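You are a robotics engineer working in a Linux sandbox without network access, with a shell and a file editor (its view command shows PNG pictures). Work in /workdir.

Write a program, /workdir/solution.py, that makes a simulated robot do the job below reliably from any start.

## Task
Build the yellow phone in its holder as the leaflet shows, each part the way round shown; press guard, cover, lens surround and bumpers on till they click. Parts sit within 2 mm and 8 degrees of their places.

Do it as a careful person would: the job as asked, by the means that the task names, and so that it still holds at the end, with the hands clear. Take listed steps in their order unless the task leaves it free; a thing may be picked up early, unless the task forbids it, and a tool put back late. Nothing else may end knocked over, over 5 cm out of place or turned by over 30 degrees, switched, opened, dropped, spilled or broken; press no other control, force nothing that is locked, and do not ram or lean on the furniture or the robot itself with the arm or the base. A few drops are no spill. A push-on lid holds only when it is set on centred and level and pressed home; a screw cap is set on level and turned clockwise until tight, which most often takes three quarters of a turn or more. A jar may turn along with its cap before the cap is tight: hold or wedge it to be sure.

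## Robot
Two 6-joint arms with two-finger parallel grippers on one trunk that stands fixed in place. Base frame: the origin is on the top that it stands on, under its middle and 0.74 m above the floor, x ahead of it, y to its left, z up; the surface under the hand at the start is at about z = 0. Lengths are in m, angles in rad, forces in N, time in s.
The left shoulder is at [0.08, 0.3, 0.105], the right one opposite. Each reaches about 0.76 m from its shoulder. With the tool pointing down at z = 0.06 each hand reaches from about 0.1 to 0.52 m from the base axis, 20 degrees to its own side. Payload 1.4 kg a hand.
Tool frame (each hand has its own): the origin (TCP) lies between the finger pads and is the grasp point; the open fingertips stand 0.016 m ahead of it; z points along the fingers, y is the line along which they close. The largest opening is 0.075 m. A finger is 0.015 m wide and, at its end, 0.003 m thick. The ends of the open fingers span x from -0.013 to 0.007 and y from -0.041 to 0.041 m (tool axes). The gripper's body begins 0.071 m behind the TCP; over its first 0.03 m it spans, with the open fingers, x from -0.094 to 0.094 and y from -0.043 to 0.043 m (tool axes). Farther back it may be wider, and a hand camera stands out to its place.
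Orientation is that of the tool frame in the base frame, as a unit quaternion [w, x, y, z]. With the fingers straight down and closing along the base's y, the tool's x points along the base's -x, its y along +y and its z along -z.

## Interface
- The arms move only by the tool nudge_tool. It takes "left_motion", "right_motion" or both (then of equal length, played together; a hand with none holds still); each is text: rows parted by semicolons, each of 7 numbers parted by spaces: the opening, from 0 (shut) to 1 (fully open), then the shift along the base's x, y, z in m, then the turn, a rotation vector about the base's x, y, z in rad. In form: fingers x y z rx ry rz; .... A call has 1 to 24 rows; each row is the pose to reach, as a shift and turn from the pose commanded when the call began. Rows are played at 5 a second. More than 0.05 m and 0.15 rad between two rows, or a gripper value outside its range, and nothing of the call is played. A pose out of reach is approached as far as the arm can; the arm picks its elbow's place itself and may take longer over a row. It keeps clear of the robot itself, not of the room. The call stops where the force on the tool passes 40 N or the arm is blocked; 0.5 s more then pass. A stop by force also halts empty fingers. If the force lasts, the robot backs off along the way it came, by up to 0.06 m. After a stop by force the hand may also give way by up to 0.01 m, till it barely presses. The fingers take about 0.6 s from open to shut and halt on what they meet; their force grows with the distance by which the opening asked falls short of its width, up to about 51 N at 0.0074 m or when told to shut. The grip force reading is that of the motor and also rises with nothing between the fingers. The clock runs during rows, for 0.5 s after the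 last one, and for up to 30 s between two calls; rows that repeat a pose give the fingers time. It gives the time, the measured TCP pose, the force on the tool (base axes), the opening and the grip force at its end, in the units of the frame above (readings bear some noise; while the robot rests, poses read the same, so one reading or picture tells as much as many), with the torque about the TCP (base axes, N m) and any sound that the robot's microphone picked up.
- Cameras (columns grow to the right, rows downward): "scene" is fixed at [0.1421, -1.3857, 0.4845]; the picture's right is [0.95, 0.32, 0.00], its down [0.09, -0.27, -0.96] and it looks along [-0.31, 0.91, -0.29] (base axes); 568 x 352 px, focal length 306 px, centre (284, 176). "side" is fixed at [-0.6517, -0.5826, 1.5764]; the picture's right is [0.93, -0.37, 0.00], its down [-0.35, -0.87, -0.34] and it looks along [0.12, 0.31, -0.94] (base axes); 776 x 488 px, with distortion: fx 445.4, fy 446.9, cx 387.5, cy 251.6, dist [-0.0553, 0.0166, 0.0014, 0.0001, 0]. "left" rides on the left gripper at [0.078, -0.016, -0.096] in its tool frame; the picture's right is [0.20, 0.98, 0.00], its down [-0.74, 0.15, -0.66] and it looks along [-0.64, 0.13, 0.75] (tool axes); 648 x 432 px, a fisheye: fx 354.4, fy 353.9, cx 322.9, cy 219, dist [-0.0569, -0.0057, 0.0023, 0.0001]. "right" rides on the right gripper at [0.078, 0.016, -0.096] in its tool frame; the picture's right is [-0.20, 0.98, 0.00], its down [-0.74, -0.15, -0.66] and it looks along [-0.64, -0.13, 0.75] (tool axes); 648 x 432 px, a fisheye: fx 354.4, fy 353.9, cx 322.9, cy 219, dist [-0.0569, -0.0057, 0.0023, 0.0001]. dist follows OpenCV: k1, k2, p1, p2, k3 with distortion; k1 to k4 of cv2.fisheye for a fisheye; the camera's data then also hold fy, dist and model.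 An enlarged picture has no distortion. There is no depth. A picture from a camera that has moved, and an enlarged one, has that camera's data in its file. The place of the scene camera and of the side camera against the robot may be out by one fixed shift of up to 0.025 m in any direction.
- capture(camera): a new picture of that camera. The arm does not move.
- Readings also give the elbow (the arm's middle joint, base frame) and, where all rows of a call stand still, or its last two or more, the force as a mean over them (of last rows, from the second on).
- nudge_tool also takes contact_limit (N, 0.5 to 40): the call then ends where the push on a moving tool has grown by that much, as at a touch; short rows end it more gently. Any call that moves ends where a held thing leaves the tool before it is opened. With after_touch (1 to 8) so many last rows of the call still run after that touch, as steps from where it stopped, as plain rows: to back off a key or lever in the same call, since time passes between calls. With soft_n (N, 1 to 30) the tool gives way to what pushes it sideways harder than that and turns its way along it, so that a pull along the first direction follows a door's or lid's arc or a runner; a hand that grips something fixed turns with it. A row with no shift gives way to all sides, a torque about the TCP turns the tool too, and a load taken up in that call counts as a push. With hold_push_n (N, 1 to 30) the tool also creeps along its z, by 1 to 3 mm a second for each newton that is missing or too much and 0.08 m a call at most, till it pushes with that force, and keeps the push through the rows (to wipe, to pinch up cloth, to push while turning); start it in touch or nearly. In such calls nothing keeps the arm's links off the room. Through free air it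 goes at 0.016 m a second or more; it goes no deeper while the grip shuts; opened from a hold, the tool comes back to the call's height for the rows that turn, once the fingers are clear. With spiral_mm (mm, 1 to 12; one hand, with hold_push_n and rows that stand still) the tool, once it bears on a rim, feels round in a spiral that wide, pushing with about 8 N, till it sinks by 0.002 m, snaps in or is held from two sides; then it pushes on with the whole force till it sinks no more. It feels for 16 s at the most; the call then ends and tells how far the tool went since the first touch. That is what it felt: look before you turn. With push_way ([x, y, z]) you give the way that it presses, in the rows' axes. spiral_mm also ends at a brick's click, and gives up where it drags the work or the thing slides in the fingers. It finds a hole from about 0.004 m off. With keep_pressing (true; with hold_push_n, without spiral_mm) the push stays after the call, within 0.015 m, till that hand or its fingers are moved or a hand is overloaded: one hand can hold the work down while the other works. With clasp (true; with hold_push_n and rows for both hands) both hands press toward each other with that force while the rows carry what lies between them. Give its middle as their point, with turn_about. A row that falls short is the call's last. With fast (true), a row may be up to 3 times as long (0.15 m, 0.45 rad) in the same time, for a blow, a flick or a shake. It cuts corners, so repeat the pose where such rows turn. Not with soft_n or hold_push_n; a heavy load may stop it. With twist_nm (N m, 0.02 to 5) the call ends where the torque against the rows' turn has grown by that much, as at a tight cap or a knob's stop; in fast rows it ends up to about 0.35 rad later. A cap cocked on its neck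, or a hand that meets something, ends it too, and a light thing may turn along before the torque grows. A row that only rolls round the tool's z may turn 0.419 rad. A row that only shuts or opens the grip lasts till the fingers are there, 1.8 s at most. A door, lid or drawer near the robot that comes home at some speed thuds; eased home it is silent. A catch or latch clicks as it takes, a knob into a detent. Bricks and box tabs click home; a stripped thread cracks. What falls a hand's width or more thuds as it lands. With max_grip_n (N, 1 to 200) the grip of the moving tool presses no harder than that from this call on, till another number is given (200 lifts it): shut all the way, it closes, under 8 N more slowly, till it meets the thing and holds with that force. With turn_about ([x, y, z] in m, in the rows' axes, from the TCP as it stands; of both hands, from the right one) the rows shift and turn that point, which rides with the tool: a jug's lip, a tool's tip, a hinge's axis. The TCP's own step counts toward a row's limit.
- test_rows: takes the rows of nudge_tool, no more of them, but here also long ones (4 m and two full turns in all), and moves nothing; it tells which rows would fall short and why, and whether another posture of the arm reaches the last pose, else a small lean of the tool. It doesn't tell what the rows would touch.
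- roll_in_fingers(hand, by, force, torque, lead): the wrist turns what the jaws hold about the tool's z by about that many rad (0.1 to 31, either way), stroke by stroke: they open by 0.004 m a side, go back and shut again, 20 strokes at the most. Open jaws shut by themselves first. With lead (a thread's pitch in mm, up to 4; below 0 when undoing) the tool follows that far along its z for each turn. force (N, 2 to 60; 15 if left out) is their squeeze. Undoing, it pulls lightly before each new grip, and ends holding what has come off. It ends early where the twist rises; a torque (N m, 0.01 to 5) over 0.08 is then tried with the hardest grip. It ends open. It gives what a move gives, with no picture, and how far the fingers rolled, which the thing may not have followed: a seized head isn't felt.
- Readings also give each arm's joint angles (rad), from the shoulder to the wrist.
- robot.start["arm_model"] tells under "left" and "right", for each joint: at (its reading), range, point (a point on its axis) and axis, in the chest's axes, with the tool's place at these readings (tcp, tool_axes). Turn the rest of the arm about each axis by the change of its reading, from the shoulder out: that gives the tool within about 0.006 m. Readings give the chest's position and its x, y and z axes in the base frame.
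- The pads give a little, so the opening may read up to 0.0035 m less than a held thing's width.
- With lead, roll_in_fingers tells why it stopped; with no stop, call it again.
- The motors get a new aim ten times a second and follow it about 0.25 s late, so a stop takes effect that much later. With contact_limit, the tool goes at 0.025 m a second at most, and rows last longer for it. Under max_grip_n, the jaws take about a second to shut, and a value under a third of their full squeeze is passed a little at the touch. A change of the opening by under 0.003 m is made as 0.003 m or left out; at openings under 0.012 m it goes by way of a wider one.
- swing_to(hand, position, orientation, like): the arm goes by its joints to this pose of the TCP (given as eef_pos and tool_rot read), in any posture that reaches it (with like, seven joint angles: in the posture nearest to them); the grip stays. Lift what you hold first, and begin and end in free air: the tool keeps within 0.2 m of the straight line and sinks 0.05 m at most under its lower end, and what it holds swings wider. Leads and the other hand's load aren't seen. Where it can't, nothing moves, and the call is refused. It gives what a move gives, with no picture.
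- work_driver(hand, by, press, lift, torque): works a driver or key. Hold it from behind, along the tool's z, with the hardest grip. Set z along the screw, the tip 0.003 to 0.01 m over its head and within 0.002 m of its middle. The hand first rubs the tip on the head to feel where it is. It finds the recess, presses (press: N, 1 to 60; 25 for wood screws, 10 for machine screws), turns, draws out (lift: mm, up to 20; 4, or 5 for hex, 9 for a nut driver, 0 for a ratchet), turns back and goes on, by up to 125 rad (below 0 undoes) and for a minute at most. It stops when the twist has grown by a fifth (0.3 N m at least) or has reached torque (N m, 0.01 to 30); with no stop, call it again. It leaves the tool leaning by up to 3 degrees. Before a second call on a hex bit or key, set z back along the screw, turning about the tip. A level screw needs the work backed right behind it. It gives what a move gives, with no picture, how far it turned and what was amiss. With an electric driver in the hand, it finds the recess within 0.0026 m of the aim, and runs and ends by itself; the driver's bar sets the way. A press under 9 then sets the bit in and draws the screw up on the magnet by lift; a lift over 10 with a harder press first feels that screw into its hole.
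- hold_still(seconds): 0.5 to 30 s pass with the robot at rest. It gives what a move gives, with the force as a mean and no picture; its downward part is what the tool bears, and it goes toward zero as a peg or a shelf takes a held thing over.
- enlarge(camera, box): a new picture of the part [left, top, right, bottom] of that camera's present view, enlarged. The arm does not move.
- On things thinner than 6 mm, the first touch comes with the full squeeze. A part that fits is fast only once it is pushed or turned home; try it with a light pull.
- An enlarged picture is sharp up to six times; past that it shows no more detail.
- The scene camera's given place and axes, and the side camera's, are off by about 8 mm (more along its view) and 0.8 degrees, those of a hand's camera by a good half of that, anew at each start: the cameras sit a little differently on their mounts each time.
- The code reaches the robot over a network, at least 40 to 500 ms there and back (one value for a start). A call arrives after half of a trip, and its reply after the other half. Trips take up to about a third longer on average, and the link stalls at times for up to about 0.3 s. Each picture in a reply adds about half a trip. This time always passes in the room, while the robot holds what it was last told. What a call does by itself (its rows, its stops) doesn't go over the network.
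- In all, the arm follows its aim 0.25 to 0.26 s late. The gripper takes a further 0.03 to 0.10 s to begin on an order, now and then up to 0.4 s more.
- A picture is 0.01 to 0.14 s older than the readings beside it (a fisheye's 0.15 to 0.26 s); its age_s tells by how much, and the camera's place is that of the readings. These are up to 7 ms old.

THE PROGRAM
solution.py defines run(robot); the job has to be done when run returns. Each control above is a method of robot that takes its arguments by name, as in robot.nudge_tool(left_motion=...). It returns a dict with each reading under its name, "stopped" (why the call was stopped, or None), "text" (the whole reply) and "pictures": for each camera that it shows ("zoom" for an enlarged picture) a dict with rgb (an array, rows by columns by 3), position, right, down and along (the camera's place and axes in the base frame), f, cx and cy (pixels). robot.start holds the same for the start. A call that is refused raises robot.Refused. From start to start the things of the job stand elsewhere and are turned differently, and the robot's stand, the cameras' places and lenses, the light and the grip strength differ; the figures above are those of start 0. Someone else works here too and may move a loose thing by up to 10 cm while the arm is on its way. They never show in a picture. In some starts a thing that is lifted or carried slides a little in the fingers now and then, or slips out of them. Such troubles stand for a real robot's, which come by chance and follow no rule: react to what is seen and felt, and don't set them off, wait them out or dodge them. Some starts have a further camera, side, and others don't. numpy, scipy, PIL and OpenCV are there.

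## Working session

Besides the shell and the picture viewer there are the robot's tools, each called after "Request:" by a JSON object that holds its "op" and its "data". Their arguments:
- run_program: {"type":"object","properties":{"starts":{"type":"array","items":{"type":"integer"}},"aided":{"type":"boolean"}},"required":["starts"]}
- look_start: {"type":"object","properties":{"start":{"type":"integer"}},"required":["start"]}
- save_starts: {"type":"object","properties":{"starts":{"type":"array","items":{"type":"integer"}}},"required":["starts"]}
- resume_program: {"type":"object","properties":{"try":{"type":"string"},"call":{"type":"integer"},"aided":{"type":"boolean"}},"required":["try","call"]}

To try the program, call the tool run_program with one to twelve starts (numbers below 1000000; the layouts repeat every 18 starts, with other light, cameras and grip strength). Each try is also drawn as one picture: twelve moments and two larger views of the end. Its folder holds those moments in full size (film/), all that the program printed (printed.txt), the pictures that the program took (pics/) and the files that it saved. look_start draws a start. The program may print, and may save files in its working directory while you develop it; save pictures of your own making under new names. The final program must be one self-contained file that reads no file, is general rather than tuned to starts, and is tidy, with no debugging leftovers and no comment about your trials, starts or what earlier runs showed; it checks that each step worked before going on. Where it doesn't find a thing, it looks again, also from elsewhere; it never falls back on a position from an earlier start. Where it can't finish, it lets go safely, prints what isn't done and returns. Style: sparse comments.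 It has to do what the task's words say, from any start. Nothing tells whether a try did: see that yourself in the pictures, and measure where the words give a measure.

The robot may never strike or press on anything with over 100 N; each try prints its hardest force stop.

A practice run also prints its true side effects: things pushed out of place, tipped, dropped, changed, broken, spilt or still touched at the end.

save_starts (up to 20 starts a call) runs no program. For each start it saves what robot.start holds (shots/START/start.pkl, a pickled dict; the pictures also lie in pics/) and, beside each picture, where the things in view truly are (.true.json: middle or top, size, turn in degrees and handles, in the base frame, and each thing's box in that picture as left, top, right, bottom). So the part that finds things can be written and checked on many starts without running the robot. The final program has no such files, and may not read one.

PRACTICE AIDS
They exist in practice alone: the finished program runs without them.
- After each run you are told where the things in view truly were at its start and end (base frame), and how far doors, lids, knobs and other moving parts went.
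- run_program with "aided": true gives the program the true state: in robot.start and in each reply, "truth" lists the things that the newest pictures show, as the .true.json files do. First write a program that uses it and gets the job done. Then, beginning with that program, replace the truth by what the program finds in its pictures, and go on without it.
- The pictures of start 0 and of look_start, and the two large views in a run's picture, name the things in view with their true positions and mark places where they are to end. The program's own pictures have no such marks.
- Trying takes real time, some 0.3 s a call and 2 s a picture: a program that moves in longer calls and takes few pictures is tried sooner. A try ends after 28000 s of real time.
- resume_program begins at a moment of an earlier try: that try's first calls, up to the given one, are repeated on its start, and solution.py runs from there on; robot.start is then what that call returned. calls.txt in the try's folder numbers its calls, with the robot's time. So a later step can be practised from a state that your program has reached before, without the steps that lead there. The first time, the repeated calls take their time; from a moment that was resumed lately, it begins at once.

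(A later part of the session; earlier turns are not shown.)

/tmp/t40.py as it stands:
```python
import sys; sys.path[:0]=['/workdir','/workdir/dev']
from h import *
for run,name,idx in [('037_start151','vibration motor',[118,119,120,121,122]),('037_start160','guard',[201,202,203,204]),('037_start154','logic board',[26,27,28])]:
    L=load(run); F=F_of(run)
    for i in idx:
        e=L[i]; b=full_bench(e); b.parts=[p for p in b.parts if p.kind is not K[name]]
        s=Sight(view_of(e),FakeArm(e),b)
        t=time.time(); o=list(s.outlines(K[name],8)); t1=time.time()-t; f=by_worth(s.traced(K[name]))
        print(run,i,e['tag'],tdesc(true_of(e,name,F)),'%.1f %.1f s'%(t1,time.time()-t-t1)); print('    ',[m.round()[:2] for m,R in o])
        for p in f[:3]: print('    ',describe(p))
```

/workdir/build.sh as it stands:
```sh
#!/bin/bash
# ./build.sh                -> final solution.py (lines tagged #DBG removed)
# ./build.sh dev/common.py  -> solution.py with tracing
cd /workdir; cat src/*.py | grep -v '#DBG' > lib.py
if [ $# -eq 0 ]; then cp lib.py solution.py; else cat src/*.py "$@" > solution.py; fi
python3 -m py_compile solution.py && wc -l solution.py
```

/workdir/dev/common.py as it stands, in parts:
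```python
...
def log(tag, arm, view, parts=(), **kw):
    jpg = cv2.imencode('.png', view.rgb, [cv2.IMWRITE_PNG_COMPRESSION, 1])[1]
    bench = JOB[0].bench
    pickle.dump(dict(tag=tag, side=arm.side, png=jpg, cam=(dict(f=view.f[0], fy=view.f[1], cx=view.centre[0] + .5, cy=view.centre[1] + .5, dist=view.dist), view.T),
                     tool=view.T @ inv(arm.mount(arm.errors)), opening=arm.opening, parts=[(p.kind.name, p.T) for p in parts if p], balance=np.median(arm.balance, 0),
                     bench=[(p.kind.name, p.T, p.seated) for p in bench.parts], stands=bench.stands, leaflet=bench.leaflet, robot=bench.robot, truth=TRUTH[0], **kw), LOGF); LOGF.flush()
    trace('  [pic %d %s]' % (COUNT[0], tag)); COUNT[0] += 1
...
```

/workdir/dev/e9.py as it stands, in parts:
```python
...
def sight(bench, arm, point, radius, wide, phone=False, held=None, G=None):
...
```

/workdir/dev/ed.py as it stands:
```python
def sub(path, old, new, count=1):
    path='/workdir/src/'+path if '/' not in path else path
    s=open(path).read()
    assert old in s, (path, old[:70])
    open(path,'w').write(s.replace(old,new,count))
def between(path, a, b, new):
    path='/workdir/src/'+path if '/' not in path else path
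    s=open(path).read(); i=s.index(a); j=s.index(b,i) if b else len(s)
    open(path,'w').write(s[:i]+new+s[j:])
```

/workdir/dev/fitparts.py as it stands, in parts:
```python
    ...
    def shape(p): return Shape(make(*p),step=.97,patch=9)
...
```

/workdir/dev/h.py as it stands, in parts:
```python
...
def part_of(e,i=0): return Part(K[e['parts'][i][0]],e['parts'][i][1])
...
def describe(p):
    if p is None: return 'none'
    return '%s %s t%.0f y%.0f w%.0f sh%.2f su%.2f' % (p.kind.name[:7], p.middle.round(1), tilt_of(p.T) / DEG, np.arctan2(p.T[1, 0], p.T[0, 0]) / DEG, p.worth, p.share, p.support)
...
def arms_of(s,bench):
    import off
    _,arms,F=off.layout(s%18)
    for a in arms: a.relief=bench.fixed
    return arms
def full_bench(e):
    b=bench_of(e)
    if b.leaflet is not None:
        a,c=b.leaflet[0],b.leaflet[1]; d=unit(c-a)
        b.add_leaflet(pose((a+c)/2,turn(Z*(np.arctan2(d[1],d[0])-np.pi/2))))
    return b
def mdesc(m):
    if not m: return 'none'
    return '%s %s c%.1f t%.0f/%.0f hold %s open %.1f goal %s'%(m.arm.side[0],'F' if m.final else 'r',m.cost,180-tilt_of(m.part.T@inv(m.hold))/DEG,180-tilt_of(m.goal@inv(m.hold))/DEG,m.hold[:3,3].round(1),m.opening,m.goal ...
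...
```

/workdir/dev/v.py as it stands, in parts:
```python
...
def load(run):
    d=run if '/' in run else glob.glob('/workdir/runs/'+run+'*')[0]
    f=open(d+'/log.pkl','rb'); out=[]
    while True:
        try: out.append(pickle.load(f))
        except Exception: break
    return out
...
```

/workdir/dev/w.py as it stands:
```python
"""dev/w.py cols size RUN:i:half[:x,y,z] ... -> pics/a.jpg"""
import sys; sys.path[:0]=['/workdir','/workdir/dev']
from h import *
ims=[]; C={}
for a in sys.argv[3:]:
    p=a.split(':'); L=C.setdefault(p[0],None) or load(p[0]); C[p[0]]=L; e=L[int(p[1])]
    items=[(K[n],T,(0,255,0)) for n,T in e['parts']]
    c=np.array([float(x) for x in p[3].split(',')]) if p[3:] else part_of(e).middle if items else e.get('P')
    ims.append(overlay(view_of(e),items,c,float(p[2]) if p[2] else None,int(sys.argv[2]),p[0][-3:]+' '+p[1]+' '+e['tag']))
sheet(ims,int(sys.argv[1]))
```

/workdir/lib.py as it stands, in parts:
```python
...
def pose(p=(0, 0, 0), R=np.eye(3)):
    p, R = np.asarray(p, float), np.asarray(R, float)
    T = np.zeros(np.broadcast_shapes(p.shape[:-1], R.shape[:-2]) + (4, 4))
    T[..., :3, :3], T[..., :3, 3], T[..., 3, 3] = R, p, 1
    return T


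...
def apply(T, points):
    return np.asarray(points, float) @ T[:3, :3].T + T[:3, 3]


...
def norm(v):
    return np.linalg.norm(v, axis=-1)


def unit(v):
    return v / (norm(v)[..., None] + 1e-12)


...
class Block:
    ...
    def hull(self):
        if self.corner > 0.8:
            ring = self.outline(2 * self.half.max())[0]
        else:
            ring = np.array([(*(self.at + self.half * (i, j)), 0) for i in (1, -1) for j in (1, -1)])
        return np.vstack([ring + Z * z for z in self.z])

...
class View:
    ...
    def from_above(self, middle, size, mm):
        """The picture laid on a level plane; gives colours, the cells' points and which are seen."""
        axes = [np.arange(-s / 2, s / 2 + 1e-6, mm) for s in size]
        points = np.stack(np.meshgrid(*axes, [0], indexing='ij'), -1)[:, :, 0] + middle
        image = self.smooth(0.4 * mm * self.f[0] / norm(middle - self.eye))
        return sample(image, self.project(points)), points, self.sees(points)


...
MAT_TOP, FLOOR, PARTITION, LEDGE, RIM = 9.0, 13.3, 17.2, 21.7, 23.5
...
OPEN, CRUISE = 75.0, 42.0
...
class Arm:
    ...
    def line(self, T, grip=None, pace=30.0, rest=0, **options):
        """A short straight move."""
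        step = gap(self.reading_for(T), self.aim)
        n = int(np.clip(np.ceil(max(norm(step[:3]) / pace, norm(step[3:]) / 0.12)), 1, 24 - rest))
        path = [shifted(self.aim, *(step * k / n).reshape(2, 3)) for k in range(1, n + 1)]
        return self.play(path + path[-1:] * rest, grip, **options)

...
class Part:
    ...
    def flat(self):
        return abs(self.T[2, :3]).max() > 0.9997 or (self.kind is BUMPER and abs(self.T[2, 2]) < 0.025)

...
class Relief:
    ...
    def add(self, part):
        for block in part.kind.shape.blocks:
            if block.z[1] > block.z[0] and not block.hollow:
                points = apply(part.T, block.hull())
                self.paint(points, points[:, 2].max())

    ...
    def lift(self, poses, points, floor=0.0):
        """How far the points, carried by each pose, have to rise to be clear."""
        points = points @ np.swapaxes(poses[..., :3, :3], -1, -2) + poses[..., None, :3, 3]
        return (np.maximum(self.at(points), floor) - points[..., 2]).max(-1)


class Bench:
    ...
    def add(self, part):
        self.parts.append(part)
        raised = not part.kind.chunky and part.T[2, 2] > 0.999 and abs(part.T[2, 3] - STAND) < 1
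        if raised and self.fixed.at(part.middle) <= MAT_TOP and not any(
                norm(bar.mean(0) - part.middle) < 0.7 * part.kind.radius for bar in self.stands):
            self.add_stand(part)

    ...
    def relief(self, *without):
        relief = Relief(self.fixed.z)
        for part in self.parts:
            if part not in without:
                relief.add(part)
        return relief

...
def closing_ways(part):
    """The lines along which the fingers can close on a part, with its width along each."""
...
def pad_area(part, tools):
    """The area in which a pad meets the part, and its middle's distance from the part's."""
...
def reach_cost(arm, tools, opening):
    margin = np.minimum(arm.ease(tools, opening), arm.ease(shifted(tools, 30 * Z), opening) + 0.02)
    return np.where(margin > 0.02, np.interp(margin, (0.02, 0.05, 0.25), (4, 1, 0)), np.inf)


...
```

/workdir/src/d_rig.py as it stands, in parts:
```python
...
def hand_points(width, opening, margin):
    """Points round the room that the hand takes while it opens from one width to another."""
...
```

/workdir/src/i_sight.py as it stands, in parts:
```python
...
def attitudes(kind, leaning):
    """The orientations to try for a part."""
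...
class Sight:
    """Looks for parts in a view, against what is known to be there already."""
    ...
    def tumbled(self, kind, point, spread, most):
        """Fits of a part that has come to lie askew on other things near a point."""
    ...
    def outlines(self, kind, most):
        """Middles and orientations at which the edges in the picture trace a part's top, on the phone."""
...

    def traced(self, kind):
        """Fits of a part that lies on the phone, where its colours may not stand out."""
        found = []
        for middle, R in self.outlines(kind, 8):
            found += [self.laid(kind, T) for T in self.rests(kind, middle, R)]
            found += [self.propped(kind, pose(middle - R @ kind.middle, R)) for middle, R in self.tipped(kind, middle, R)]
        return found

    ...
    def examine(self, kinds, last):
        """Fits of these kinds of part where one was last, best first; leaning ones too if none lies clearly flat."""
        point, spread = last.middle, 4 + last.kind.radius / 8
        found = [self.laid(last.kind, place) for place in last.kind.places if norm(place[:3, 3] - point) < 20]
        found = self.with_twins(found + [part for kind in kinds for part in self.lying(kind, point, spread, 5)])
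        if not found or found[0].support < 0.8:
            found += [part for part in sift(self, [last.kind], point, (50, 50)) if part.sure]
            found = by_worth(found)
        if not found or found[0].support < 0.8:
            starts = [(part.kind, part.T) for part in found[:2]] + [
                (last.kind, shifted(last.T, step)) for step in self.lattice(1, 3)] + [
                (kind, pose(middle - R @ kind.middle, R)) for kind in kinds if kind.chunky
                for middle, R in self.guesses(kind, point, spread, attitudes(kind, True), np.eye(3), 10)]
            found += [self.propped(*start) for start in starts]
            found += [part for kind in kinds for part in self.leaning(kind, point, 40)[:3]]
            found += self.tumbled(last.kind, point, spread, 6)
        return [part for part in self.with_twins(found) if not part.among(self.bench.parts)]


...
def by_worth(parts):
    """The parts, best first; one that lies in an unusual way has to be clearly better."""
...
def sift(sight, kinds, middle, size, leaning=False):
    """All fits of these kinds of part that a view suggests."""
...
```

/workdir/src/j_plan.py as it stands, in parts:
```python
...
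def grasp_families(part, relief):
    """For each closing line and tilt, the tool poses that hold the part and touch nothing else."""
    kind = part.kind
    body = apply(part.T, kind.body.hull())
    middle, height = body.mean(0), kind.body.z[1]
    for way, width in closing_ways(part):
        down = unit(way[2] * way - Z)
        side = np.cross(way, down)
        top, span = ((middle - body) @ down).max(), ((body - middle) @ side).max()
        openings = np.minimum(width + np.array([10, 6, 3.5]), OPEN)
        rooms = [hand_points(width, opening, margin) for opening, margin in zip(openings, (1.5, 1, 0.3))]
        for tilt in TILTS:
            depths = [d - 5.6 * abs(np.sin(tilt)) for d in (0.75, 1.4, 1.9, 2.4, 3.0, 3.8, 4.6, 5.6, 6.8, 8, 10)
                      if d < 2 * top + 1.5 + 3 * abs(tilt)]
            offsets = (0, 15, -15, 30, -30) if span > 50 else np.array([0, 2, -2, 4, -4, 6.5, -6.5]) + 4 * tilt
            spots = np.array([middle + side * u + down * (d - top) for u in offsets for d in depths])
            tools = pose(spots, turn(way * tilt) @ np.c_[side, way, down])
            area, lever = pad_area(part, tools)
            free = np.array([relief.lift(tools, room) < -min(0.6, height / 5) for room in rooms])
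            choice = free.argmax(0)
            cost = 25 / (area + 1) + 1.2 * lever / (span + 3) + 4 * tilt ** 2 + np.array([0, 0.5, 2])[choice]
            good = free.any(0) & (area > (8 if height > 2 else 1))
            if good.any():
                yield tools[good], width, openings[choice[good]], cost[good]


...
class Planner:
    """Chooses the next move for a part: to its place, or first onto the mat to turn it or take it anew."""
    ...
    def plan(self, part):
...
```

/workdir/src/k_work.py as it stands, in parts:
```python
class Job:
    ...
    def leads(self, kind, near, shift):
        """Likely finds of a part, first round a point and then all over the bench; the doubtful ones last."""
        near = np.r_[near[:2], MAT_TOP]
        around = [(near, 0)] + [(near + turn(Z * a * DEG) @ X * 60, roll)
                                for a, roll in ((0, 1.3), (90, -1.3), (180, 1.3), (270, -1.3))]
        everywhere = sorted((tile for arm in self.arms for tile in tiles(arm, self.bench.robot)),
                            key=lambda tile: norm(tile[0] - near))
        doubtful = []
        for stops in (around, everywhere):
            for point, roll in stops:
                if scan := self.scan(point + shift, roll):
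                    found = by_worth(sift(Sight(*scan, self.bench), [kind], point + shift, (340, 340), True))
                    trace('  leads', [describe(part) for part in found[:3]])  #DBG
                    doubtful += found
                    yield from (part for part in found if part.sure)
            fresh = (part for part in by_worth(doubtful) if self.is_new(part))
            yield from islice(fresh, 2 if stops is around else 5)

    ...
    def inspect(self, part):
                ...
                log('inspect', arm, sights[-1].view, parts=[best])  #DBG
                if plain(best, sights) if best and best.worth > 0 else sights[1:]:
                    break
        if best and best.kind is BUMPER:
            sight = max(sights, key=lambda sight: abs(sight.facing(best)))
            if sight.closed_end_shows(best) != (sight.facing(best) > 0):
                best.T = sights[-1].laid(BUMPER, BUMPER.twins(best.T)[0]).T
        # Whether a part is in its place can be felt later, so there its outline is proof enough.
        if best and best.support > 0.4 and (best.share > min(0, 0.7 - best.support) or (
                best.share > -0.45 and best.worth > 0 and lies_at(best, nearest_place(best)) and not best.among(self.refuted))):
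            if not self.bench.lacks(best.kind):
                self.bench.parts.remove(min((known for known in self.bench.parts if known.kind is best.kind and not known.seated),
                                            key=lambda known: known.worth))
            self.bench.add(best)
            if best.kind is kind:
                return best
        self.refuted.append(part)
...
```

```bash
cd /workdir; python3 - <<'E'
import sys; sys.path[:0]=['dev']
from ed import *
between('i_sight.py','    def outlines(self','    def traced(self','''    def outlines(self, kind, most):
        """Middles and orientations at which edges in the picture trace all four sides of a part's top, on the phone."""
        colours, points, seen = self.view.from_above(Z * RIM, (110, 180), kind.step)
        logs = np.log(colours + 20)
        # Squared, a slope from dark to light counts the same as one from light to dark.
        edge = ((cv2.Sobel(logs, -1, 0, 1) + 1j * cv2.Sobel(logs, -1, 1, 0)) ** 2).sum(-1)
        edge *= seen / (abs(edge) + 0.3)
        half, reach = np.r_[kind.body.half, kind.body.z[1] / 2], int(kind.radius / kind.step) + 4
        R = attitudes(kind, False)
        R = R[R[:, 2, 2] > -0.5]
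        scores = np.ones((len(R), *seen.shape), np.float32)
        for score, axes in zip(scores, R):
            u, v = (axes * half / kind.step)[:2, abs(axes[2]) < 0.5].T
            for out, along in ((u, v), (-u, v), (v, u), (-v, u)):
                side = np.zeros((2 * reach + 1,) * 2, np.float32)
                cv2.line(side, *(np.int32(reach + 0.5 + out + end * along)[::-1] for end in (-0.9, 0.9)), 1)
                met = cv2.GaussianBlur(np.float32((edge / (unit(out) @ (1, 1j)) ** 2).real), (0, 0), 0.8)
                score *= np.maximum(cv2.filter2D(met, -1, side / side.sum()), 0.05)
        best = scores.max(0)
        peaks = np.flatnonzero((best == cv2.dilate(best, np.ones((7, 7)))) & (best > 1e-3))
        for cell in peaks[np.argsort(-best.flat[peaks])][:most]:
            axes = R[scores.reshape(len(R), -1)[:, cell].argmax()]
            yield points.reshape(-1, 3)[cell] - abs(axes[2]) @ half * Z, axes

''')
E
./build.sh; python3 /tmp/t40.py
```

```text
2233 solution.py
037_start151 118 inspect [ -5. -36.  16.] t0 y93 1.4 1.8 s
     [array([-22., -52.]), array([ -3., -45.]), array([ 16., -55.]), array([ -3., -58.]), array([-12., -35.]), array([ -8., -35.]), array([ 14., -75.]), array([ 16., -44.])]
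     vibrati [ -4.5 -35.8  16. ] t0 y93 w201 sh-0.11 su0.84
     vibrati [ -6.  -35.6  18.5] t14 y93 w69 sh-0.13 su0.71
     vibrati [ -4.7 -44.7  21.7] t99 y-91 w-3 sh-0.63 su0.66
037_start151 119 inspect [ -5. -36.  16.] t0 y93 1.3 1.7 s
     [array([-21., -56.]), array([ -3., -49.]), array([ -6., -38.]), array([ 16., -54.]), array([ -3., -62.]), array([ 16., -46.]), array([-12., -38.]), array([-7., 22.])]
     vibrati [-22.3 -56.5  20.7] t13 y-4 w94 sh-0.11 su0.70
     vibrati [ 14.5 -54.   23.3] t7 y2 w-6 sh-0.18 su0.44
     vibrati [-14.  -40.9  21.3] t90 y92 w-8 sh-0.08 su0.33
037_start151 120 inspect [ -5. -36.  16.] t0 y93 1.3 1.7 s
     [array([-18., -50.]), array([ -0., -43.]), array([ -4., -34.]), array([  0., -57.]), array([ 18., -54.]), array([ 18., -52.]), array([  0., -49.]), array([  4., -57.])]
     vibrati [ -4.2 -35.2  17.8] t31 y91 w55 sh-0.16 su0.70
     vibrati [-18.1 -49.4  20.9] t12 y-2 w49 sh-0.06 su0.58
     vibrati [ -0.  -57.1  20. ] t7 y90 w11 sh-0.49 su0.73
037_start151 121 tile [ -5. -36.  16.] t0 y93 1.3 1.7 s
     [array([-23., -51.]), array([ -3., -44.]), array([ -8., -35.]), array([ 16., -53.]), array([-24.,  55.]), array([ -4., -58.]), array([ 16., -44.]), array([ -4., -50.])]
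     vibrati [ -4.7 -36.   16. ] t0 y93 w143 sh-0.17 su0.82
     vibrati [ -4.7 -43.5  21.3] t89 y146 w17 sh-0.57 su0.60
     vibrati [ -5.6 -35.7  17.6] t26 y92 w9 sh-0.19 su0.63
037_start151 122 tile [ -5. -36.  16.] t0 y93 1.3 1.8 s
     [array([-23.,  54.]), array([-21., -55.]), array([21., 52.]), array([ -2., -47.]), array([ -6., -37.]), array([21., 56.]), array([ 18., -56.]), array([-18.,  53.])]
     vibrati [ -4.5 -36.   16. ] t0 y92 w148 sh-0.15 su0.80
     vibrati [ -4.8 -36.   17.7] t47 y84 w94 sh-0.23 su0.67
     vibrati [ 17.7 -56.2  23.1] t0 y-1 w19 sh-0.19 su0.61
037_start160 201 inspect [-16.  41.  24.] t3 y1 0.2 0.7 s
     [array([-16.,  42.]), array([-4., 42.]), array([-4.,  6.]), array([-38.,  42.]), array([-4., 14.]), array([-26.,  42.]), array([-16.,  -9.]), array([-4., 51.])]
     guard [-16.   41.5  24.2] t3 y1 w1367 sh0.03 su0.94
     guard [-14.4  43.3  16.2] t0 y-1 w-25 sh-0.02 su0.32
     guard [-13.3  -8.3  15.1] t0 y91 w-26 sh0.00 su0.12
037_start160 202 inspect [-16.  41.  24.] t3 y1 0.2 0.7 s
     [array([-18.,  42.]), array([-2., 42.]), array([ 4., 44.]), array([2., 3.]), array([-36.,  44.]), array([16., 42.]), array([-25.,  44.]), array([-1., 14.])]
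     guard [-16.3  41.5  24.3] t4 y1 w1153 sh0.06 su0.90
     guard [-24.   41.5  24.5] t3 y1 w25 sh-0.09 su0.49
     guard [ 1.   4.3 15. ] t0 y0 w-53 sh-0.03 su0.29
037_start160 203 tile [-16.  41.  24.] t3 y1 0.2 0.7 s
     [array([ -2., -54.]), array([-16.,  42.]), array([-4., 42.]), array([-4.,  4.]), array([ -4., -27.]), array([-36.,  42.]), array([-4., 14.]), array([-14., -10.])]
     guard [-15.6  41.8  23.7] t3 y1 w856 sh-0.01 su0.81
     guard [-12.3  44.1  16.3] t0 y-0 w288 sh-0.00 su0.61
     guard [-5.7 42.  23. ] t4 y1 w29 sh-0.13 su0.52
037_start160 204 tile [-16.  41.  24.] t3 y1 0.2 0.7 s
     [array([-16.,  42.]), array([-37.,  44.]), array([  0., -28.]), array([ 4., 44.]), array([0., 3.]), array([16., 42.]), array([ 0., 14.]), array([ 14., -14.])]
     guard [-16.2  41.7  23.9] t3 y1 w1053 sh0.04 su0.88
     guard [-16.9  44.9  16.3] t0 y-1 w119 sh0.01 su0.46
     guard [  0.3 -26.4  15. ] t0 y-0 w33 sh-0.01 su0.40
037_start154 26 inspect [10. 42. 21.] t12 y32 0.3 1.0 s
     [array([11., 44.]), array([11., -4.]), array([  2., -44.]), array([-4., 38.]), array([-2., 10.]), array([18., 48.]), array([ -2., -21.]), array([-10.,  -4.])]
     logic b [10.1 42.3 21.8] t12 y33 w930 sh0.02 su0.78
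     logic b [14.1 39.8 14.8] t0 y29 w-523 sh-0.16 su0.28
     logic b [  2.6 -44.2  23.4] t10 y-177 w-915 sh-0.49 su0.27
037_start154 27 inspect [10. 42. 21.] t12 y32 0.3 1.0 s
     [array([10., 42.]), array([-4., 30.]), array([-4.,  6.]), array([-18.,  44.]), array([-6., 50.]), array([54., 26.]), array([-4., 57.]), array([54., 16.])]
     logic b [10.  42.3 21.4] t12 y33 w718 sh0.03 su0.72
     logic b [13.9 43.9 14.8] t0 y34 w-225 sh-0.08 su0.36
     logic b [57.8 17.6 16.7] t23 y89 w-1035 sh-0.63 su0.10
037_start154 28 tile [10. 42. 21.] t12 y32 0.3 1.0 s
     [array([ -2., -44.]), array([11., 44.]), array([ -4., -20.]), array([-2., 10.]), array([10., -4.]), array([-8., 84.]), array([-16.,  -4.]), array([-2., 36.])]
     logic b [ 9.6 43.3 23.3] t10 y32 w441 sh-0.08 su0.67
     logic b [13.8 39.6 14.8] t0 y26 w-348 sh-0.16 su0.35
     logic b [14.7 -9.2 14.8] t0 y90 w-1471 sh-0.48 su0.27
```

```bash
cd /workdir; python3 - <<'E'
import sys; sys.path[:0]=['dev']
from ed import *
sub('i_sight.py','''            found += self.tumbled(last.kind, point, spread, 6)
''','''            found += self.tumbled(last.kind, point, spread, 6) + self.traced(last.kind, point)
''')
sub('i_sight.py','''    def traced(self, kind):
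        """Fits of a part that lies on the phone, where its colours may not stand out."""
        found = []
        for middle, R in self.outlines(kind, 8):''','''    def traced(self, kind, near):
        """Fits of a part that lies on the phone, where its colours may not stand out."""
        found = []
        for middle, R in self.outlines(kind, 8) if norm(near[:2]) < 120 else []:''')
sub('k_work.py','''                    found = by_worth(sift(Sight(*scan, self.bench), [kind], point + shift, (340, 340), True))
''','''                    sight = Sight(*scan, self.bench)
                    found = by_worth(sift(sight, [kind], point + shift, (340, 340), True) + [
                        part for part in sight.traced(kind, point) if part.support > 0.6 and part.share > -0.3])
''')
sub('k_work.py','best.share > min(0, 0.7 - best.support) or (','best.share > min(0, 1 - 1.5 * best.support) or (')
E
./build.sh; python3 dev/w.py 3 420 037_start148:85:25 037_start148:86:25 037_start153:243:80 037_start154:242:80 037_start146:60:25 037_start150:20:60; grep -n "earpiece" runs/037_start146/trace.txt | tail -3 | cut -c1-200
```

```text
2235 solution.py
693:  inspect earpiece [-23.1  57.3  16.1] t180 y180 w198 sh0.79 su1.00
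696:!!! no way to take the earpiece
697:LOST the earpiece is not in its place
```

View /workdir/pics/a.jpg

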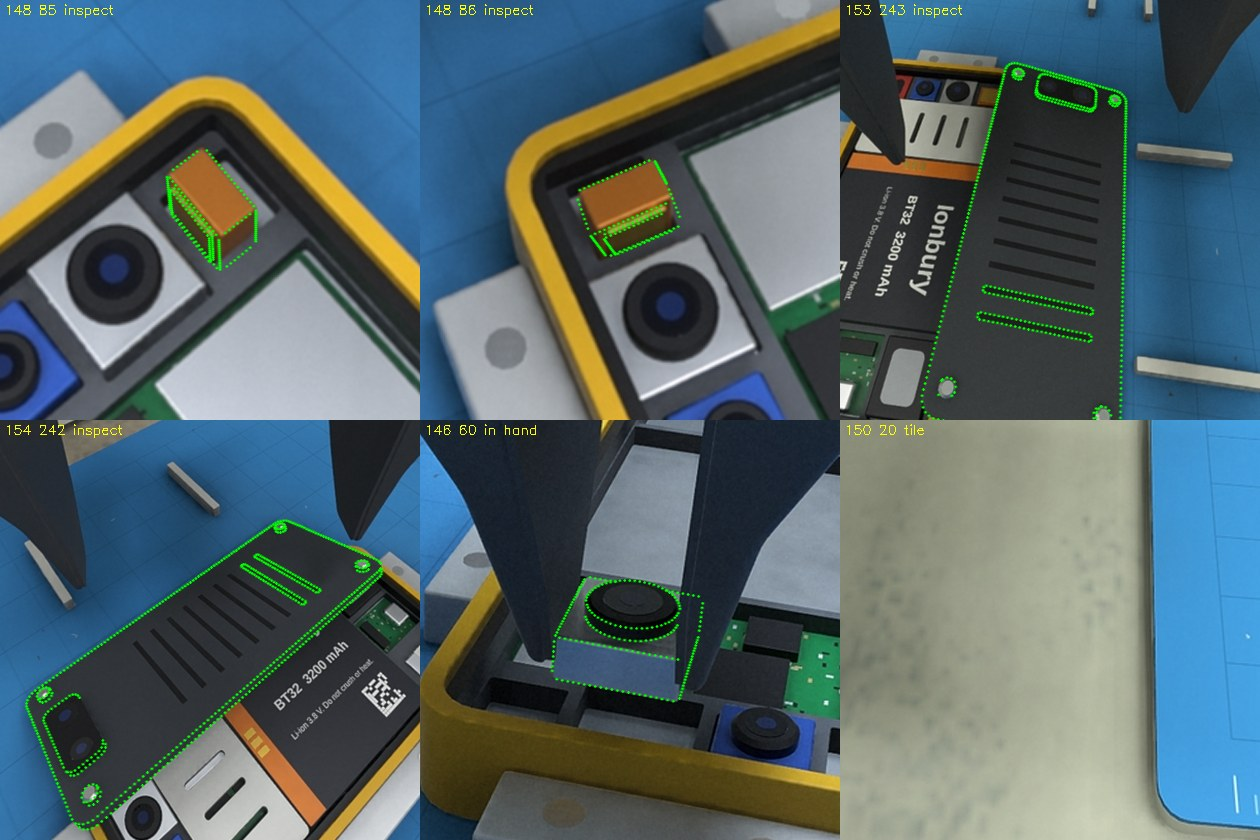

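```bash
cd /workdir; python3 - <<'E'
import sys; sys.path[:0]=['dev']
from ed import *
sub('j_plan.py','''        openings = np.minimum(width + np.array([10, 6, 3.5]), OPEN)
        rooms = [hand_points(width, opening, margin) for opening, margin in zip(openings, (1.5, 1, 0.3))]
''','''        openings = np.minimum(width + np.array([10, 6, 3.5, 3]), OPEN)
        rooms = [hand_points(width, opening, margin) for opening, margin in zip(openings, (1.5, 1, 0.3, 0))]
''')
sub('j_plan.py','''            free = np.array([relief.lift(tools, room) < -min(0.6, height / 5) for room in rooms])
            choice = free.argmax(0)
            cost = 25 / (area + 1) + 1.2 * lever / (span + 3) + 4 * tilt ** 2 + np.array([0, 0.5, 2])[choice]
''','''            # As a last resort the fingers may bear on what is beside the part.
            free = np.array([relief.lift(tools, room) < limit for room, limit in zip(rooms, [-min(0.6, height / 5)] * 3 + [0.6])])
            choice = free.argmax(0)
            cost = 25 / (area + 1) + 1.2 * lever / (span + 3) + 4 * tilt ** 2 + np.array([0, 0.5, 2, 7])[choice]
''')
sub('j_plan.py','''            good = free.any(0) & (area > (8 if height > 2 else 1))''','''            good = free.any(0) & (area > (7 if height > 2 else 1))''')
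E
./build.sh; grep -n "def hand_points" -A22 src/d_rig.py; cat > /tmp/t41.py <<'E'
import sys; sys.path[:0]=['/workdir','/workdir/dev']
from h import *
for run,idx in [a.split(':') for a in sys.argv[1:]]:
    L=load(run); s=int(run.split('start')[1])
    for i in idx.split(','):
        e=L[int(i)]; b=full_bench(e); p=part_of(e); b.parts=[q for q in b.parts if q.kind is not p.kind or q.seated]; b.add(p); arms=arms_of(s,b)
        t=time.time(); pl=Planner(arms,b,p,p.kind.places[0]); m=pl.plan(p)
        print(run,i,describe(p),len(list(grasp_families(p,pl.relief))),mdesc(m),'%.0f s'%(time.time()-t))
E
python3 /tmp/t41.py 037_start148:85,86 037_start153:243 037_start154:242; grep -n "inspect earp" -A1 runs/037_start146/trace.txt | tail -2; grep -n "shove\|no way" -B3 runs/037_start150/trace.txt runs/037_start154/trace.txt | grep "pic\|shove\|no way\|inspect" | cut -c1-170 | head -50
```

```text
2236 solution.py
92:def hand_points(width, opening, margin):
93-    """Points round the room that the hand takes while it opens from one width to another."""
94-    rows = []
95-    for up in (0, 1, 2, 3.5, 5.5, 8, 12, 17, 24):
96-        front, back, thick = finger_section(up)
97-        xs = np.linspace(back - margin, front + margin, 8 if up < 1 else 5)
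98-        ys = np.linspace(width / 2 + 0.3, opening / 2 + thick + margin, 4 if up < 1 else 3)
99-        rows += [(x, side * y, -up) for x in xs for y in ys for side in (1, -1)
100-                 if up < 1 or x in xs[[0, -1]] or y == ys[-1]]
101-    return np.array(rows + [(x, y * (opening / 2 + side + margin), margin - up)
102-                            for x, up, side in PROFILE for y in np.linspace(-1, 1, 7)])
037_start148 85 selfie  [20.6 56.8 18.2] t90 y-92 w0 sh0.00 su0.00 0 none 0 s
037_start148 86 selfie  [19.  57.1 22.6] t96 y109 w0 sh0.00 su0.00 24 l r c15.9 t46/38 hold [3.3 0.  2.8] open 13.0 goal [-71. -70.  10.] 1 s
037_start153 243 cover [56.8  5.1 19.3] t16 y0 w0 sh0.00 su0.00 2 none 0 s
037_start154 242 cover [39.7  4.4 22.9] t24 y0 w0 sh0.00 su0.00 0 none 0 s
693:  inspect earpiece [-23.1  57.3  16.1] t180 y180 w198 sh0.79 su1.00
694-  [pic 96 inspect]
runs/037_start150/trace.txt-489-  [pic 87 inspect]
runs/037_start150/trace.txt:492:===== shove left [-28.35 144.31   8.  ] [ 14.15 161.91   8.  ] [ 0.  0. -1.] 75.0
runs/037_start150/trace.txt-533-  inspect logic board [-11.9 155.9  10.3] t1 y-54 w1879 sh0.72 su0.72
runs/037_start150/trace.txt-534-  [pic 93 inspect]
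runs/037_start150/trace.txt:536:!!! no way to take the logic board
runs/037_start150/trace.txt-541-  [pic 94 inspect]
runs/037_start150/trace.txt:544:!!! no way to take the logic board
runs/037_start150/trace.txt-554-  [pic 96 inspect]
runs/037_start150/trace.txt:557:!!! no way to take the logic board
runs/037_start150/trace.txt-562-  [pic 97 inspect]
runs/037_start150/trace.txt:565:!!! no way to take the logic board
runs/037_start150/trace.txt-575-  [pic 99 inspect]
runs/037_start150/trace.txt:578:!!! no way to take the logic board
runs/037_start150/trace.txt-588-  [pic 101 inspect]
runs/037_start150/trace.txt:591:===== shove left [-11.02 156.31   8.  ] [ 31.48 173.91   8.  ] [ 0.  0. -1.] 44.449456821798805
runs/037_start154/trace.txt-502-  [pic 86 inspect]
runs/037_start154/trace.txt:505:===== shove left [-94.95  69.72   8.  ] [-77.35  27.22   8.  ] [ 0.  0. -1.] 51.30567313990598
runs/037_start154/trace.txt-527-  [pic 88 inspect]
runs/037_start154/trace.txt:530:===== shove right [-87.18  29.23   8.  ] [-87.18 -16.77   8.  ] [ 0.  0. -1.] 75.0
runs/037_start154/trace.txt:573:!!! no way to take the logic board
runs/037_start154/trace.txt-578-  [pic 95 inspect]
runs/037_start154/trace.txt:581:!!! no way to take the logic board
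runs/037_start154/trace.txt-1773-  inspect cover [39.7  4.4 22.9] t24 y0 w2976 sh0.38 su0.83
runs/037_start154/trace.txt-1774-  [pic 242 inspect]
runs/037_start154/trace.txt:1776:!!! no way to take the cover
runs/037_start154/trace.txt-1790-  inspect cover [39.8  4.4 22.9] t24 y0 w2918 sh0.38 su0.84
runs/037_start154/trace.txt-1791-  [pic 245 inspect]
runs/037_start154/trace.txt:1793:!!! no way to take the cover
runs/037_start154/trace.txt-1807-  inspect cover [39.8  4.4 22.9] t24 y0 w2856 sh0.38 su0.84
runs/037_start154/trace.txt-1808-  [pic 248 inspect]
runs/037_start154/trace.txt:1810:!!! no way to take the cover
runs/037_start154/trace.txt-1824-  inspect cover [39.8  4.4 22.9] t24 y0 w2902 sh0.38 su0.83
runs/037_start154/trace.txt-1825-  [pic 251 inspect]
runs/037_start154/trace.txt:1827:!!! no way to take the cover
runs/037_start154/trace.txt-1841-  inspect cover [39.7  4.4 22.9] t24 y0 w2893 sh0.38 su0.83
runs/037_start154/trace.txt-1842-  [pic 254 inspect]
runs/037_start154/trace.txt:1844:!!! no way to take the cover
runs/037_start154/trace.txt-1858-  inspect cover [39.7  4.4 22.9] t24 y0 w3023 sh0.38 su0.84
runs/037_start154/trace.txt-1859-  [pic 257 inspect]
runs/037_start154/trace.txt:1861:!!! no way to take the cover
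runs/037_start154/trace.txt-1875-  inspect cover [39.7  4.4 22.9] t24 y0 w3060 sh0.38 su0.84
runs/037_start154/trace.txt-1876-  [pic 260 inspect]
runs/037_start154/trace.txt:1878:!!! no way to take the cover
runs/037_start154/trace.txt-1892-  inspect cover [39.7  4.4 22.9] t24 y0 w2941 sh0.38 su0.83
runs/037_start154/trace.txt-1893-  [pic 263 inspect]
runs/037_start154/trace.txt:1895:!!! no way to take the cover
runs/037_start154/trace.txt-1909-  inspect cover [39.7  4.4 22.9] t24 y0 w2851 sh0.38 su0.83
runs/037_start154/trace.txt-1910-  [pic 266 inspect]
runs/037_start154/trace.txt:1912:!!! no way to take the cover
runs/037_start154/trace.txt-1926-  inspect cover [39.7  4.4 22.9] t24 y0 w2808 sh0.38 su0.84
```

```bash
cd /workdir; cat > /tmp/t42.py <<'E'
import sys; sys.path[:0]=['/workdir','/workdir/dev']
from h import *
for run,idx in [a.split(':') for a in sys.argv[1:]]:
    L=load(run); s=int(run.split('start')[1])
    for i in idx.split(','):
        e=L[int(i)]; b=full_bench(e); part=part_of(e); b.parts=[q for q in b.parts if q.kind is not part.kind or q.seated]; relief=b.relief(); arms=arms_of(s,b)
        kind=part.kind; print(run,i,describe(part),'bottom %.1f'%part.bottom,'lift %.1f'%relief.lift(part.T,kind.shape.faces[:,:3]))
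        body = apply(part.T, kind.body.hull()); middle=body.mean(0)
        for way,width in closing_ways(part):
            down = unit(way[2] * way - Z); side = np.cross(way, down); top=((middle - body) @ down).max()
            print(' way',way,width,'top',top)
            for u in ((0,30,-30) if kind.radius>50 else (0,3,-3)):
                tools=pose(np.array([middle+side*u+down*(d-top) for d in (0.75,1.4,1.9,2.4,3)]),np.c_[side,way,down])
                print('    ',u,'area',pad_area(part,tools)[0],'open',relief.lift(tools,hand_points(width,width+3,0)),'shut',relief.lift(tools,hand_points(width,width,0)),[reach_cost(a,tools[:1],width+3)[0] for a in arms])
E
python3 /tmp/t42.py 037_start148:85 037_start153:243 037_start154:242 037_start150:93;  python3 dev/w.py 3 420 037_start150:87:70 037_start150:93:70 037_start150:101:70 037_start154:86:70 037_start154:88:70 037_start154:95:70
```

```text
037_start148 85 selfie  [20.6 56.8 18.2] t90 y-92 w0 sh0.00 su0.00 bottom 13.2 lift 4.0
 way [-0.03 -1.    0.  ] 10.0 top 5.003558277210283
     0 area [ 0.5  2.3  4.3  7.3 10.3] open [-0.79 -0.14  0.36  0.86  1.46] shut [-3.4  -2.75 -2.25 -1.75 -1.15] [np.float64(inf), np.float64(inf)]
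     3 area [ 0.5  2.3  4.3  7.3 10.3] open [1.01 1.66 2.16 2.66 3.26] shut [1.01 1.66 2.16 2.66 3.26] [np.float64(inf), np.float64(inf)]
     -3 area [ 0.5  2.3  4.3  7.3 10.3] open [-0.79 -0.14  0.36  0.86  1.46] shut [-3.39 -2.74 -2.24 -1.74 -1.14] [np.float64(inf), np.float64(inf)]
 way [ 0.03  1.   -0.  ] 10.0 top 5.003558277210283
     0 area [ 0.5  2.3  4.3  7.3 10.3] open [-0.79 -0.14  0.36  0.86  1.46] shut [-3.4  -2.75 -2.25 -1.75 -1.15] [np.float64(0.0), np.float64(inf)]
     3 area [ 0.5  2.3  4.3  7.3 10.3] open [-0.79 -0.14  0.36  0.86  1.46] shut [-3.39 -2.74 -2.24 -1.74 -1.14] [np.float64(0.0), np.float64(inf)]
     -3 area [ 0.5  2.3  4.3  7.3 10.3] open [1.01 1.66 2.16 2.66 3.26] shut [1.01 1.66 2.16 2.66 3.26] [np.float64(0.0), np.float64(inf)]
037_start153 243 cover [56.8  5.1 19.3] t16 y0 w0 sh0.00 su0.00 bottom 8.7 lift 6.8
 way [ 0.96  0.   -0.27] 59.4 top 1.8101327884145675
     0 area [ 0.44  2.34  7.26 12.26 18.86] open [-1.29 -0.66 -0.18  0.3   0.88] shut [-1.69 -1.06 -0.58 -0.1   0.48] [np.float64(inf), np.float64(inf)]
     30 area [ 0.34  1.98  5.06 11.66 18.26] open [5.71 6.34 6.82 7.3  7.88] shut [5.31 5.94 6.42 6.9  7.48] [np.float64(inf), np.float64(inf)]
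     -30 area [ 0.66  3.3   9.46 13.86 20.46] open [-1.29 -0.66 -0.18  0.3   0.88] shut [-1.69 -1.06 -0.58 -0.1   0.48] [np.float64(inf), np.float64(inf)]
 way [-0.96 -0.    0.27] 59.4 top 1.8101327884145675
     0 area [ 0.44  2.34  7.26 12.26 18.86] open [-1.29 -0.66 -0.18  0.3   0.88] shut [-1.69 -1.06 -0.58 -0.1   0.48] [np.float64(inf), np.float64(inf)]
     30 area [ 0.66  3.3   9.46 13.86 20.46] open [-1.29 -0.66 -0.18  0.3   0.88] shut [-1.69 -1.06 -0.58 -0.1   0.48] [np.float64(inf), np.float64(inf)]
     -30 area [ 0.34  1.98  5.06 11.66 18.26] open [5.71 6.34 6.82 7.3  7.88] shut [5.31 5.94 6.42 6.9  7.48] [np.float64(inf), np.float64(inf)]
037_start154 242 cover [39.7  4.4 22.9] t24 y0 w0 sh0.00 su0.00 bottom 8.6 lift 2.6
 way [ 0.92  0.   -0.4 ] 59.4 top 1.5643389996884387
     0 area [ 0.66  5.06  9.46 16.06 22.66] open [-0.01  0.58  1.04  1.5   2.05] shut [-0.62 -0.02  0.44  0.89  1.44] [np.float64(inf), np.float64(inf)]
     30 area [ 1.1   5.06  9.46 16.06 22.66] open [-0.01  0.58  1.04  1.5   2.05] shut [-0.62 -0.02  0.44  0.89  1.44] [np.float64(inf), np.float64(inf)]
     -30 area [ 0.66  5.06  9.46 16.06 22.66] open [-0.01  0.58  1.04  1.5   2.05] shut [-0.62 -0.02  0.44  0.89  1.44] [np.float64(inf), np.float64(1.978539171174893)]
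 way [-0.92 -0.    0.4 ] 59.4 top 1.5643389996884387
     0 area [ 0.66  5.06  9.46 16.06 22.66] open [-0.01  0.58  1.04  1.5   2.05] shut [-0.62 -0.02  0.44  0.89  1.44] [np.float64(inf), np.float64(inf)]
     30 area [ 0.66  5.06  9.46 16.06 22.66] open [-0.01  0.58  1.04  1.5   2.05] shut [-0.62 -0.02  0.44  0.89  1.44] [np.float64(inf), np.float64(inf)]
     -30 area [ 1.1   5.06  9.46 16.06 22.66] open [-0.01  0.58  1.04  1.5   2.05] shut [-0.62 -0.02  0.44  0.89  1.44] [np.float64(inf), np.float64(inf)]
037_start150 93 logic b [-11.9 155.9  10.3] t1 y-54 w0 sh0.00 su0.00 bottom 8.2 lift 0.7
 way [ 0.59 -0.8  -0.02] 54.6 top 0.732955535302142
     0 area [ 0.66  3.58  8.8  12.04 13.2 ] open [0.14 0.79 1.29 1.79 2.39] shut [0.11 0.76 1.26 1.76 2.36] [np.float64(0.4574017221241833), np.float64(inf)]
     3 area [ 0.7   4.    8.8  12.28 13.2 ] open [0.14 0.79 1.29 1.79 2.39] shut [0.11 0.76 1.26 1.76 2.36] [np.float64(0.5013596595420122), np.float64(inf)]
     -3 area [ 0.66  3.3   8.44 11.88 13.2 ] open [0.14 0.79 1.29 1.79 2.39] shut [0.11 0.76 1.26 1.76 2.36] [np.float64(0.41317733047557814), np.float64(inf)]
 way [-0.59  0.8   0.02] 54.6 top 0.732955535302142
     0 area [ 0.66  3.58  8.8  12.04 13.2 ] open [0.14 0.79 1.29 1.79 2.39] shut [0.11 0.76 1.26 1.76 2.36] [np.float64(0.0), np.float64(inf)]
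     3 area [ 0.66  3.3   8.44 11.88 13.2 ] open [0.14 0.79 1.29 1.79 2.39] shut [0.11 0.76 1.26 1.76 2.36] [np.float64(0.0), np.float64(inf)]
     -3 area [ 0.7   4.    8.8  12.28 13.2 ] open [0.14 0.79 1.29 1.79 2.39] shut [0.11 0.76 1.26 1.76 2.36] [np.float64(0.0), np.float64(inf)]
 way [0.8  0.59 0.01] 25.0 top 1.096171992606604
     0 area [ 0.28  1.58  4.84  9.76 13.  ] open [-0.62  0.03  0.53  1.03  1.63] shut [-0.63  0.02  0.52  1.02  1.62] [np.float64(0.0), np.float64(inf)]
     3 area [ 0.34  1.82  5.38 10.24 13.12] open [-0.62  0.03  0.53  1.03  1.63] shut [-0.63  0.02  0.52  1.02  1.62] [np.float64(0.0), np.float64(inf)]
     -3 area [ 0.22  1.34  4.42  9.28 12.88] open [-0.62  0.03  0.53  1.03  1.63] shut [-0.63  0.02  0.52  1.02  1.62] [np.float64(0.0), np.float64(inf)]
 way [-0.8  -0.59 -0.01] 25.0 top 1.096171992606604
     0 area [ 0.28  1.58  4.84  9.76 13.  ] open [-0.62  0.03  0.53  1.03  1.63] shut [-0.63  0.02  0.52  1.02  1.62] [np.float64(inf), np.float64(inf)]
     3 area [ 0.22  1.34  4.42  9.28 12.88] open [-0.62  0.03  0.53  1.03  1.63] shut [-0.63  0.02  0.52  1.02  1.62] [np.float64(inf), np.float64(inf)]
     -3 area [ 0.34  1.82  5.38 10.24 13.12] open [-0.62  0.03  0.53  1.03  1.63] shut [-0.63  0.02  0.52  1.02  1.62] [np.float64(inf), np.float64(inf)]
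```

View /workdir/pics/a.jpg

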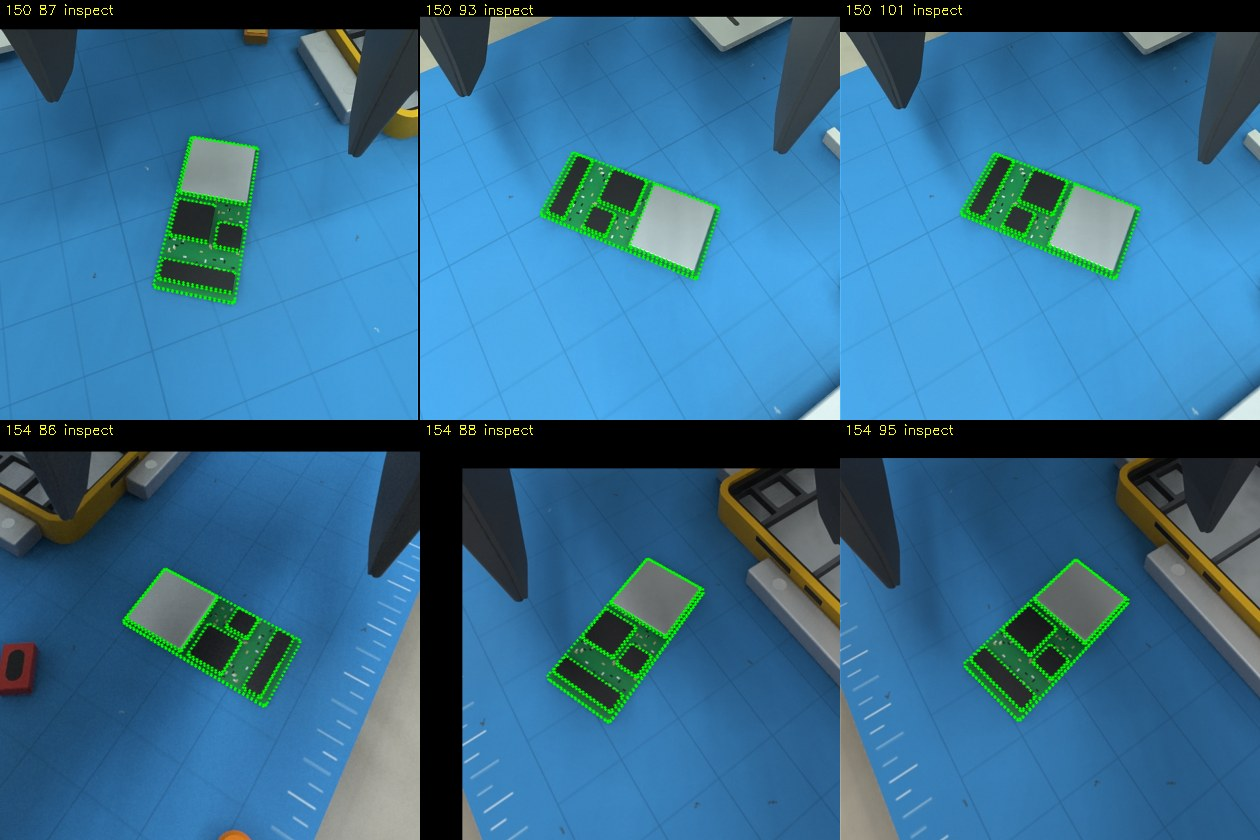

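```bash
cd /workdir; grep -n "DROP port" -A140 runs/037_start145/trace.txt | grep "pic\|shove\|!!!\|inspect\|=====\|ground" | cut -c1-150 | head -40; python3 dev/w.py 4 320 037_start145:110:35 037_start145:112:35 037_start145:114:35 037_start145:116:35 037_start145:118:35 037_start145:120:35 037_start145:122:35 037_start145:123:35; grep -n "HOLDER" src/d_rig.py
```

```text
850-!!! slipped
854-  inspect port board [ -2.5 -57.   24.5] t12 y-177 w-485 sh-0.62 su0.45
855-  [pic 105 inspect]
859-  inspect port board [ -2.  -56.8  24.5] t15 y-177 w-556 sh-0.60 su0.34
860-  [pic 106 inspect]
864-  [pic 107 tile]
869-  [pic 108 tile]
875-  [pic 109 tile]
881-  inspect port board [  -3.2 -149.3   11.1] t0 y1 w556 sh0.66 su0.74
882-  [pic 110 inspect]
884-===== shove right [ -25.49 -142.16   11.11] [ -67.98 -124.56   11.11] [-0.05 -0.13 -0.99] 75.0
889-  [pic 111 track]
892-  ground 0.0225981603032146
902-  inspect port board [ -47.4 -128.7   10.7] t179 y-180 w-316 sh-0.82 su0.00
903-  [pic 112 inspect]
907-  inspect port board [ -47.4 -128.7    7.7] t179 y0 w-314 sh-0.82 su0.00
908-  [pic 113 inspect]
912-  [pic 114 tile]
917-  inspect port board [  -3.9 -149.1   11.1] t0 y1 w582 sh0.66 su0.76
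918-  [pic 115 inspect]
921-===== shove right [ -26.25 -141.98   11.11] [ -68.75 -124.38   11.11] [-0.05 -0.13 -0.99] 75.0
926-  [pic 116 track]
929-  ground -0.046274810666723454
939-  inspect port board [ -50.5 -131.3   10.4] t180 y-179 w-319 sh-0.83 su0.00
940-  [pic 117 inspect]
944-  inspect port board [ -50.5 -131.3   10.4] t180 y1 w-316 sh-0.82 su0.00
945-  [pic 118 inspect]
949-  [pic 119 tile]
954-  inspect port board [  -4.  -149.1   11.1] t0 y1 w574 sh0.65 su0.76
955-  [pic 120 inspect]
958-===== shove right [ -26.32 -141.98   11.11] [ -68.82 -124.38   11.11] [-0.05 -0.13 -0.99] 75.0
963-  [pic 121 track]
967-  ground 0.5119828670729625
977-  inspect port board [ -36.9 -139.3   11. ] t0 y-16 w573 sh0.62 su0.77
978-  [pic 122 inspect]
979-===== port board right final cost 12.9 hold [0.  0.  0.3] tilts 0.0031221019723091104 0.020242249085754338 16.0 26.0 [  0.   -53.59  13.3 ]
985-  [pic 123 track]
8:HOLDER = [Block((94, 76), (MAT_TOP, 20), None), Block((46, 168), (MAT_TOP, 20), None)]
```

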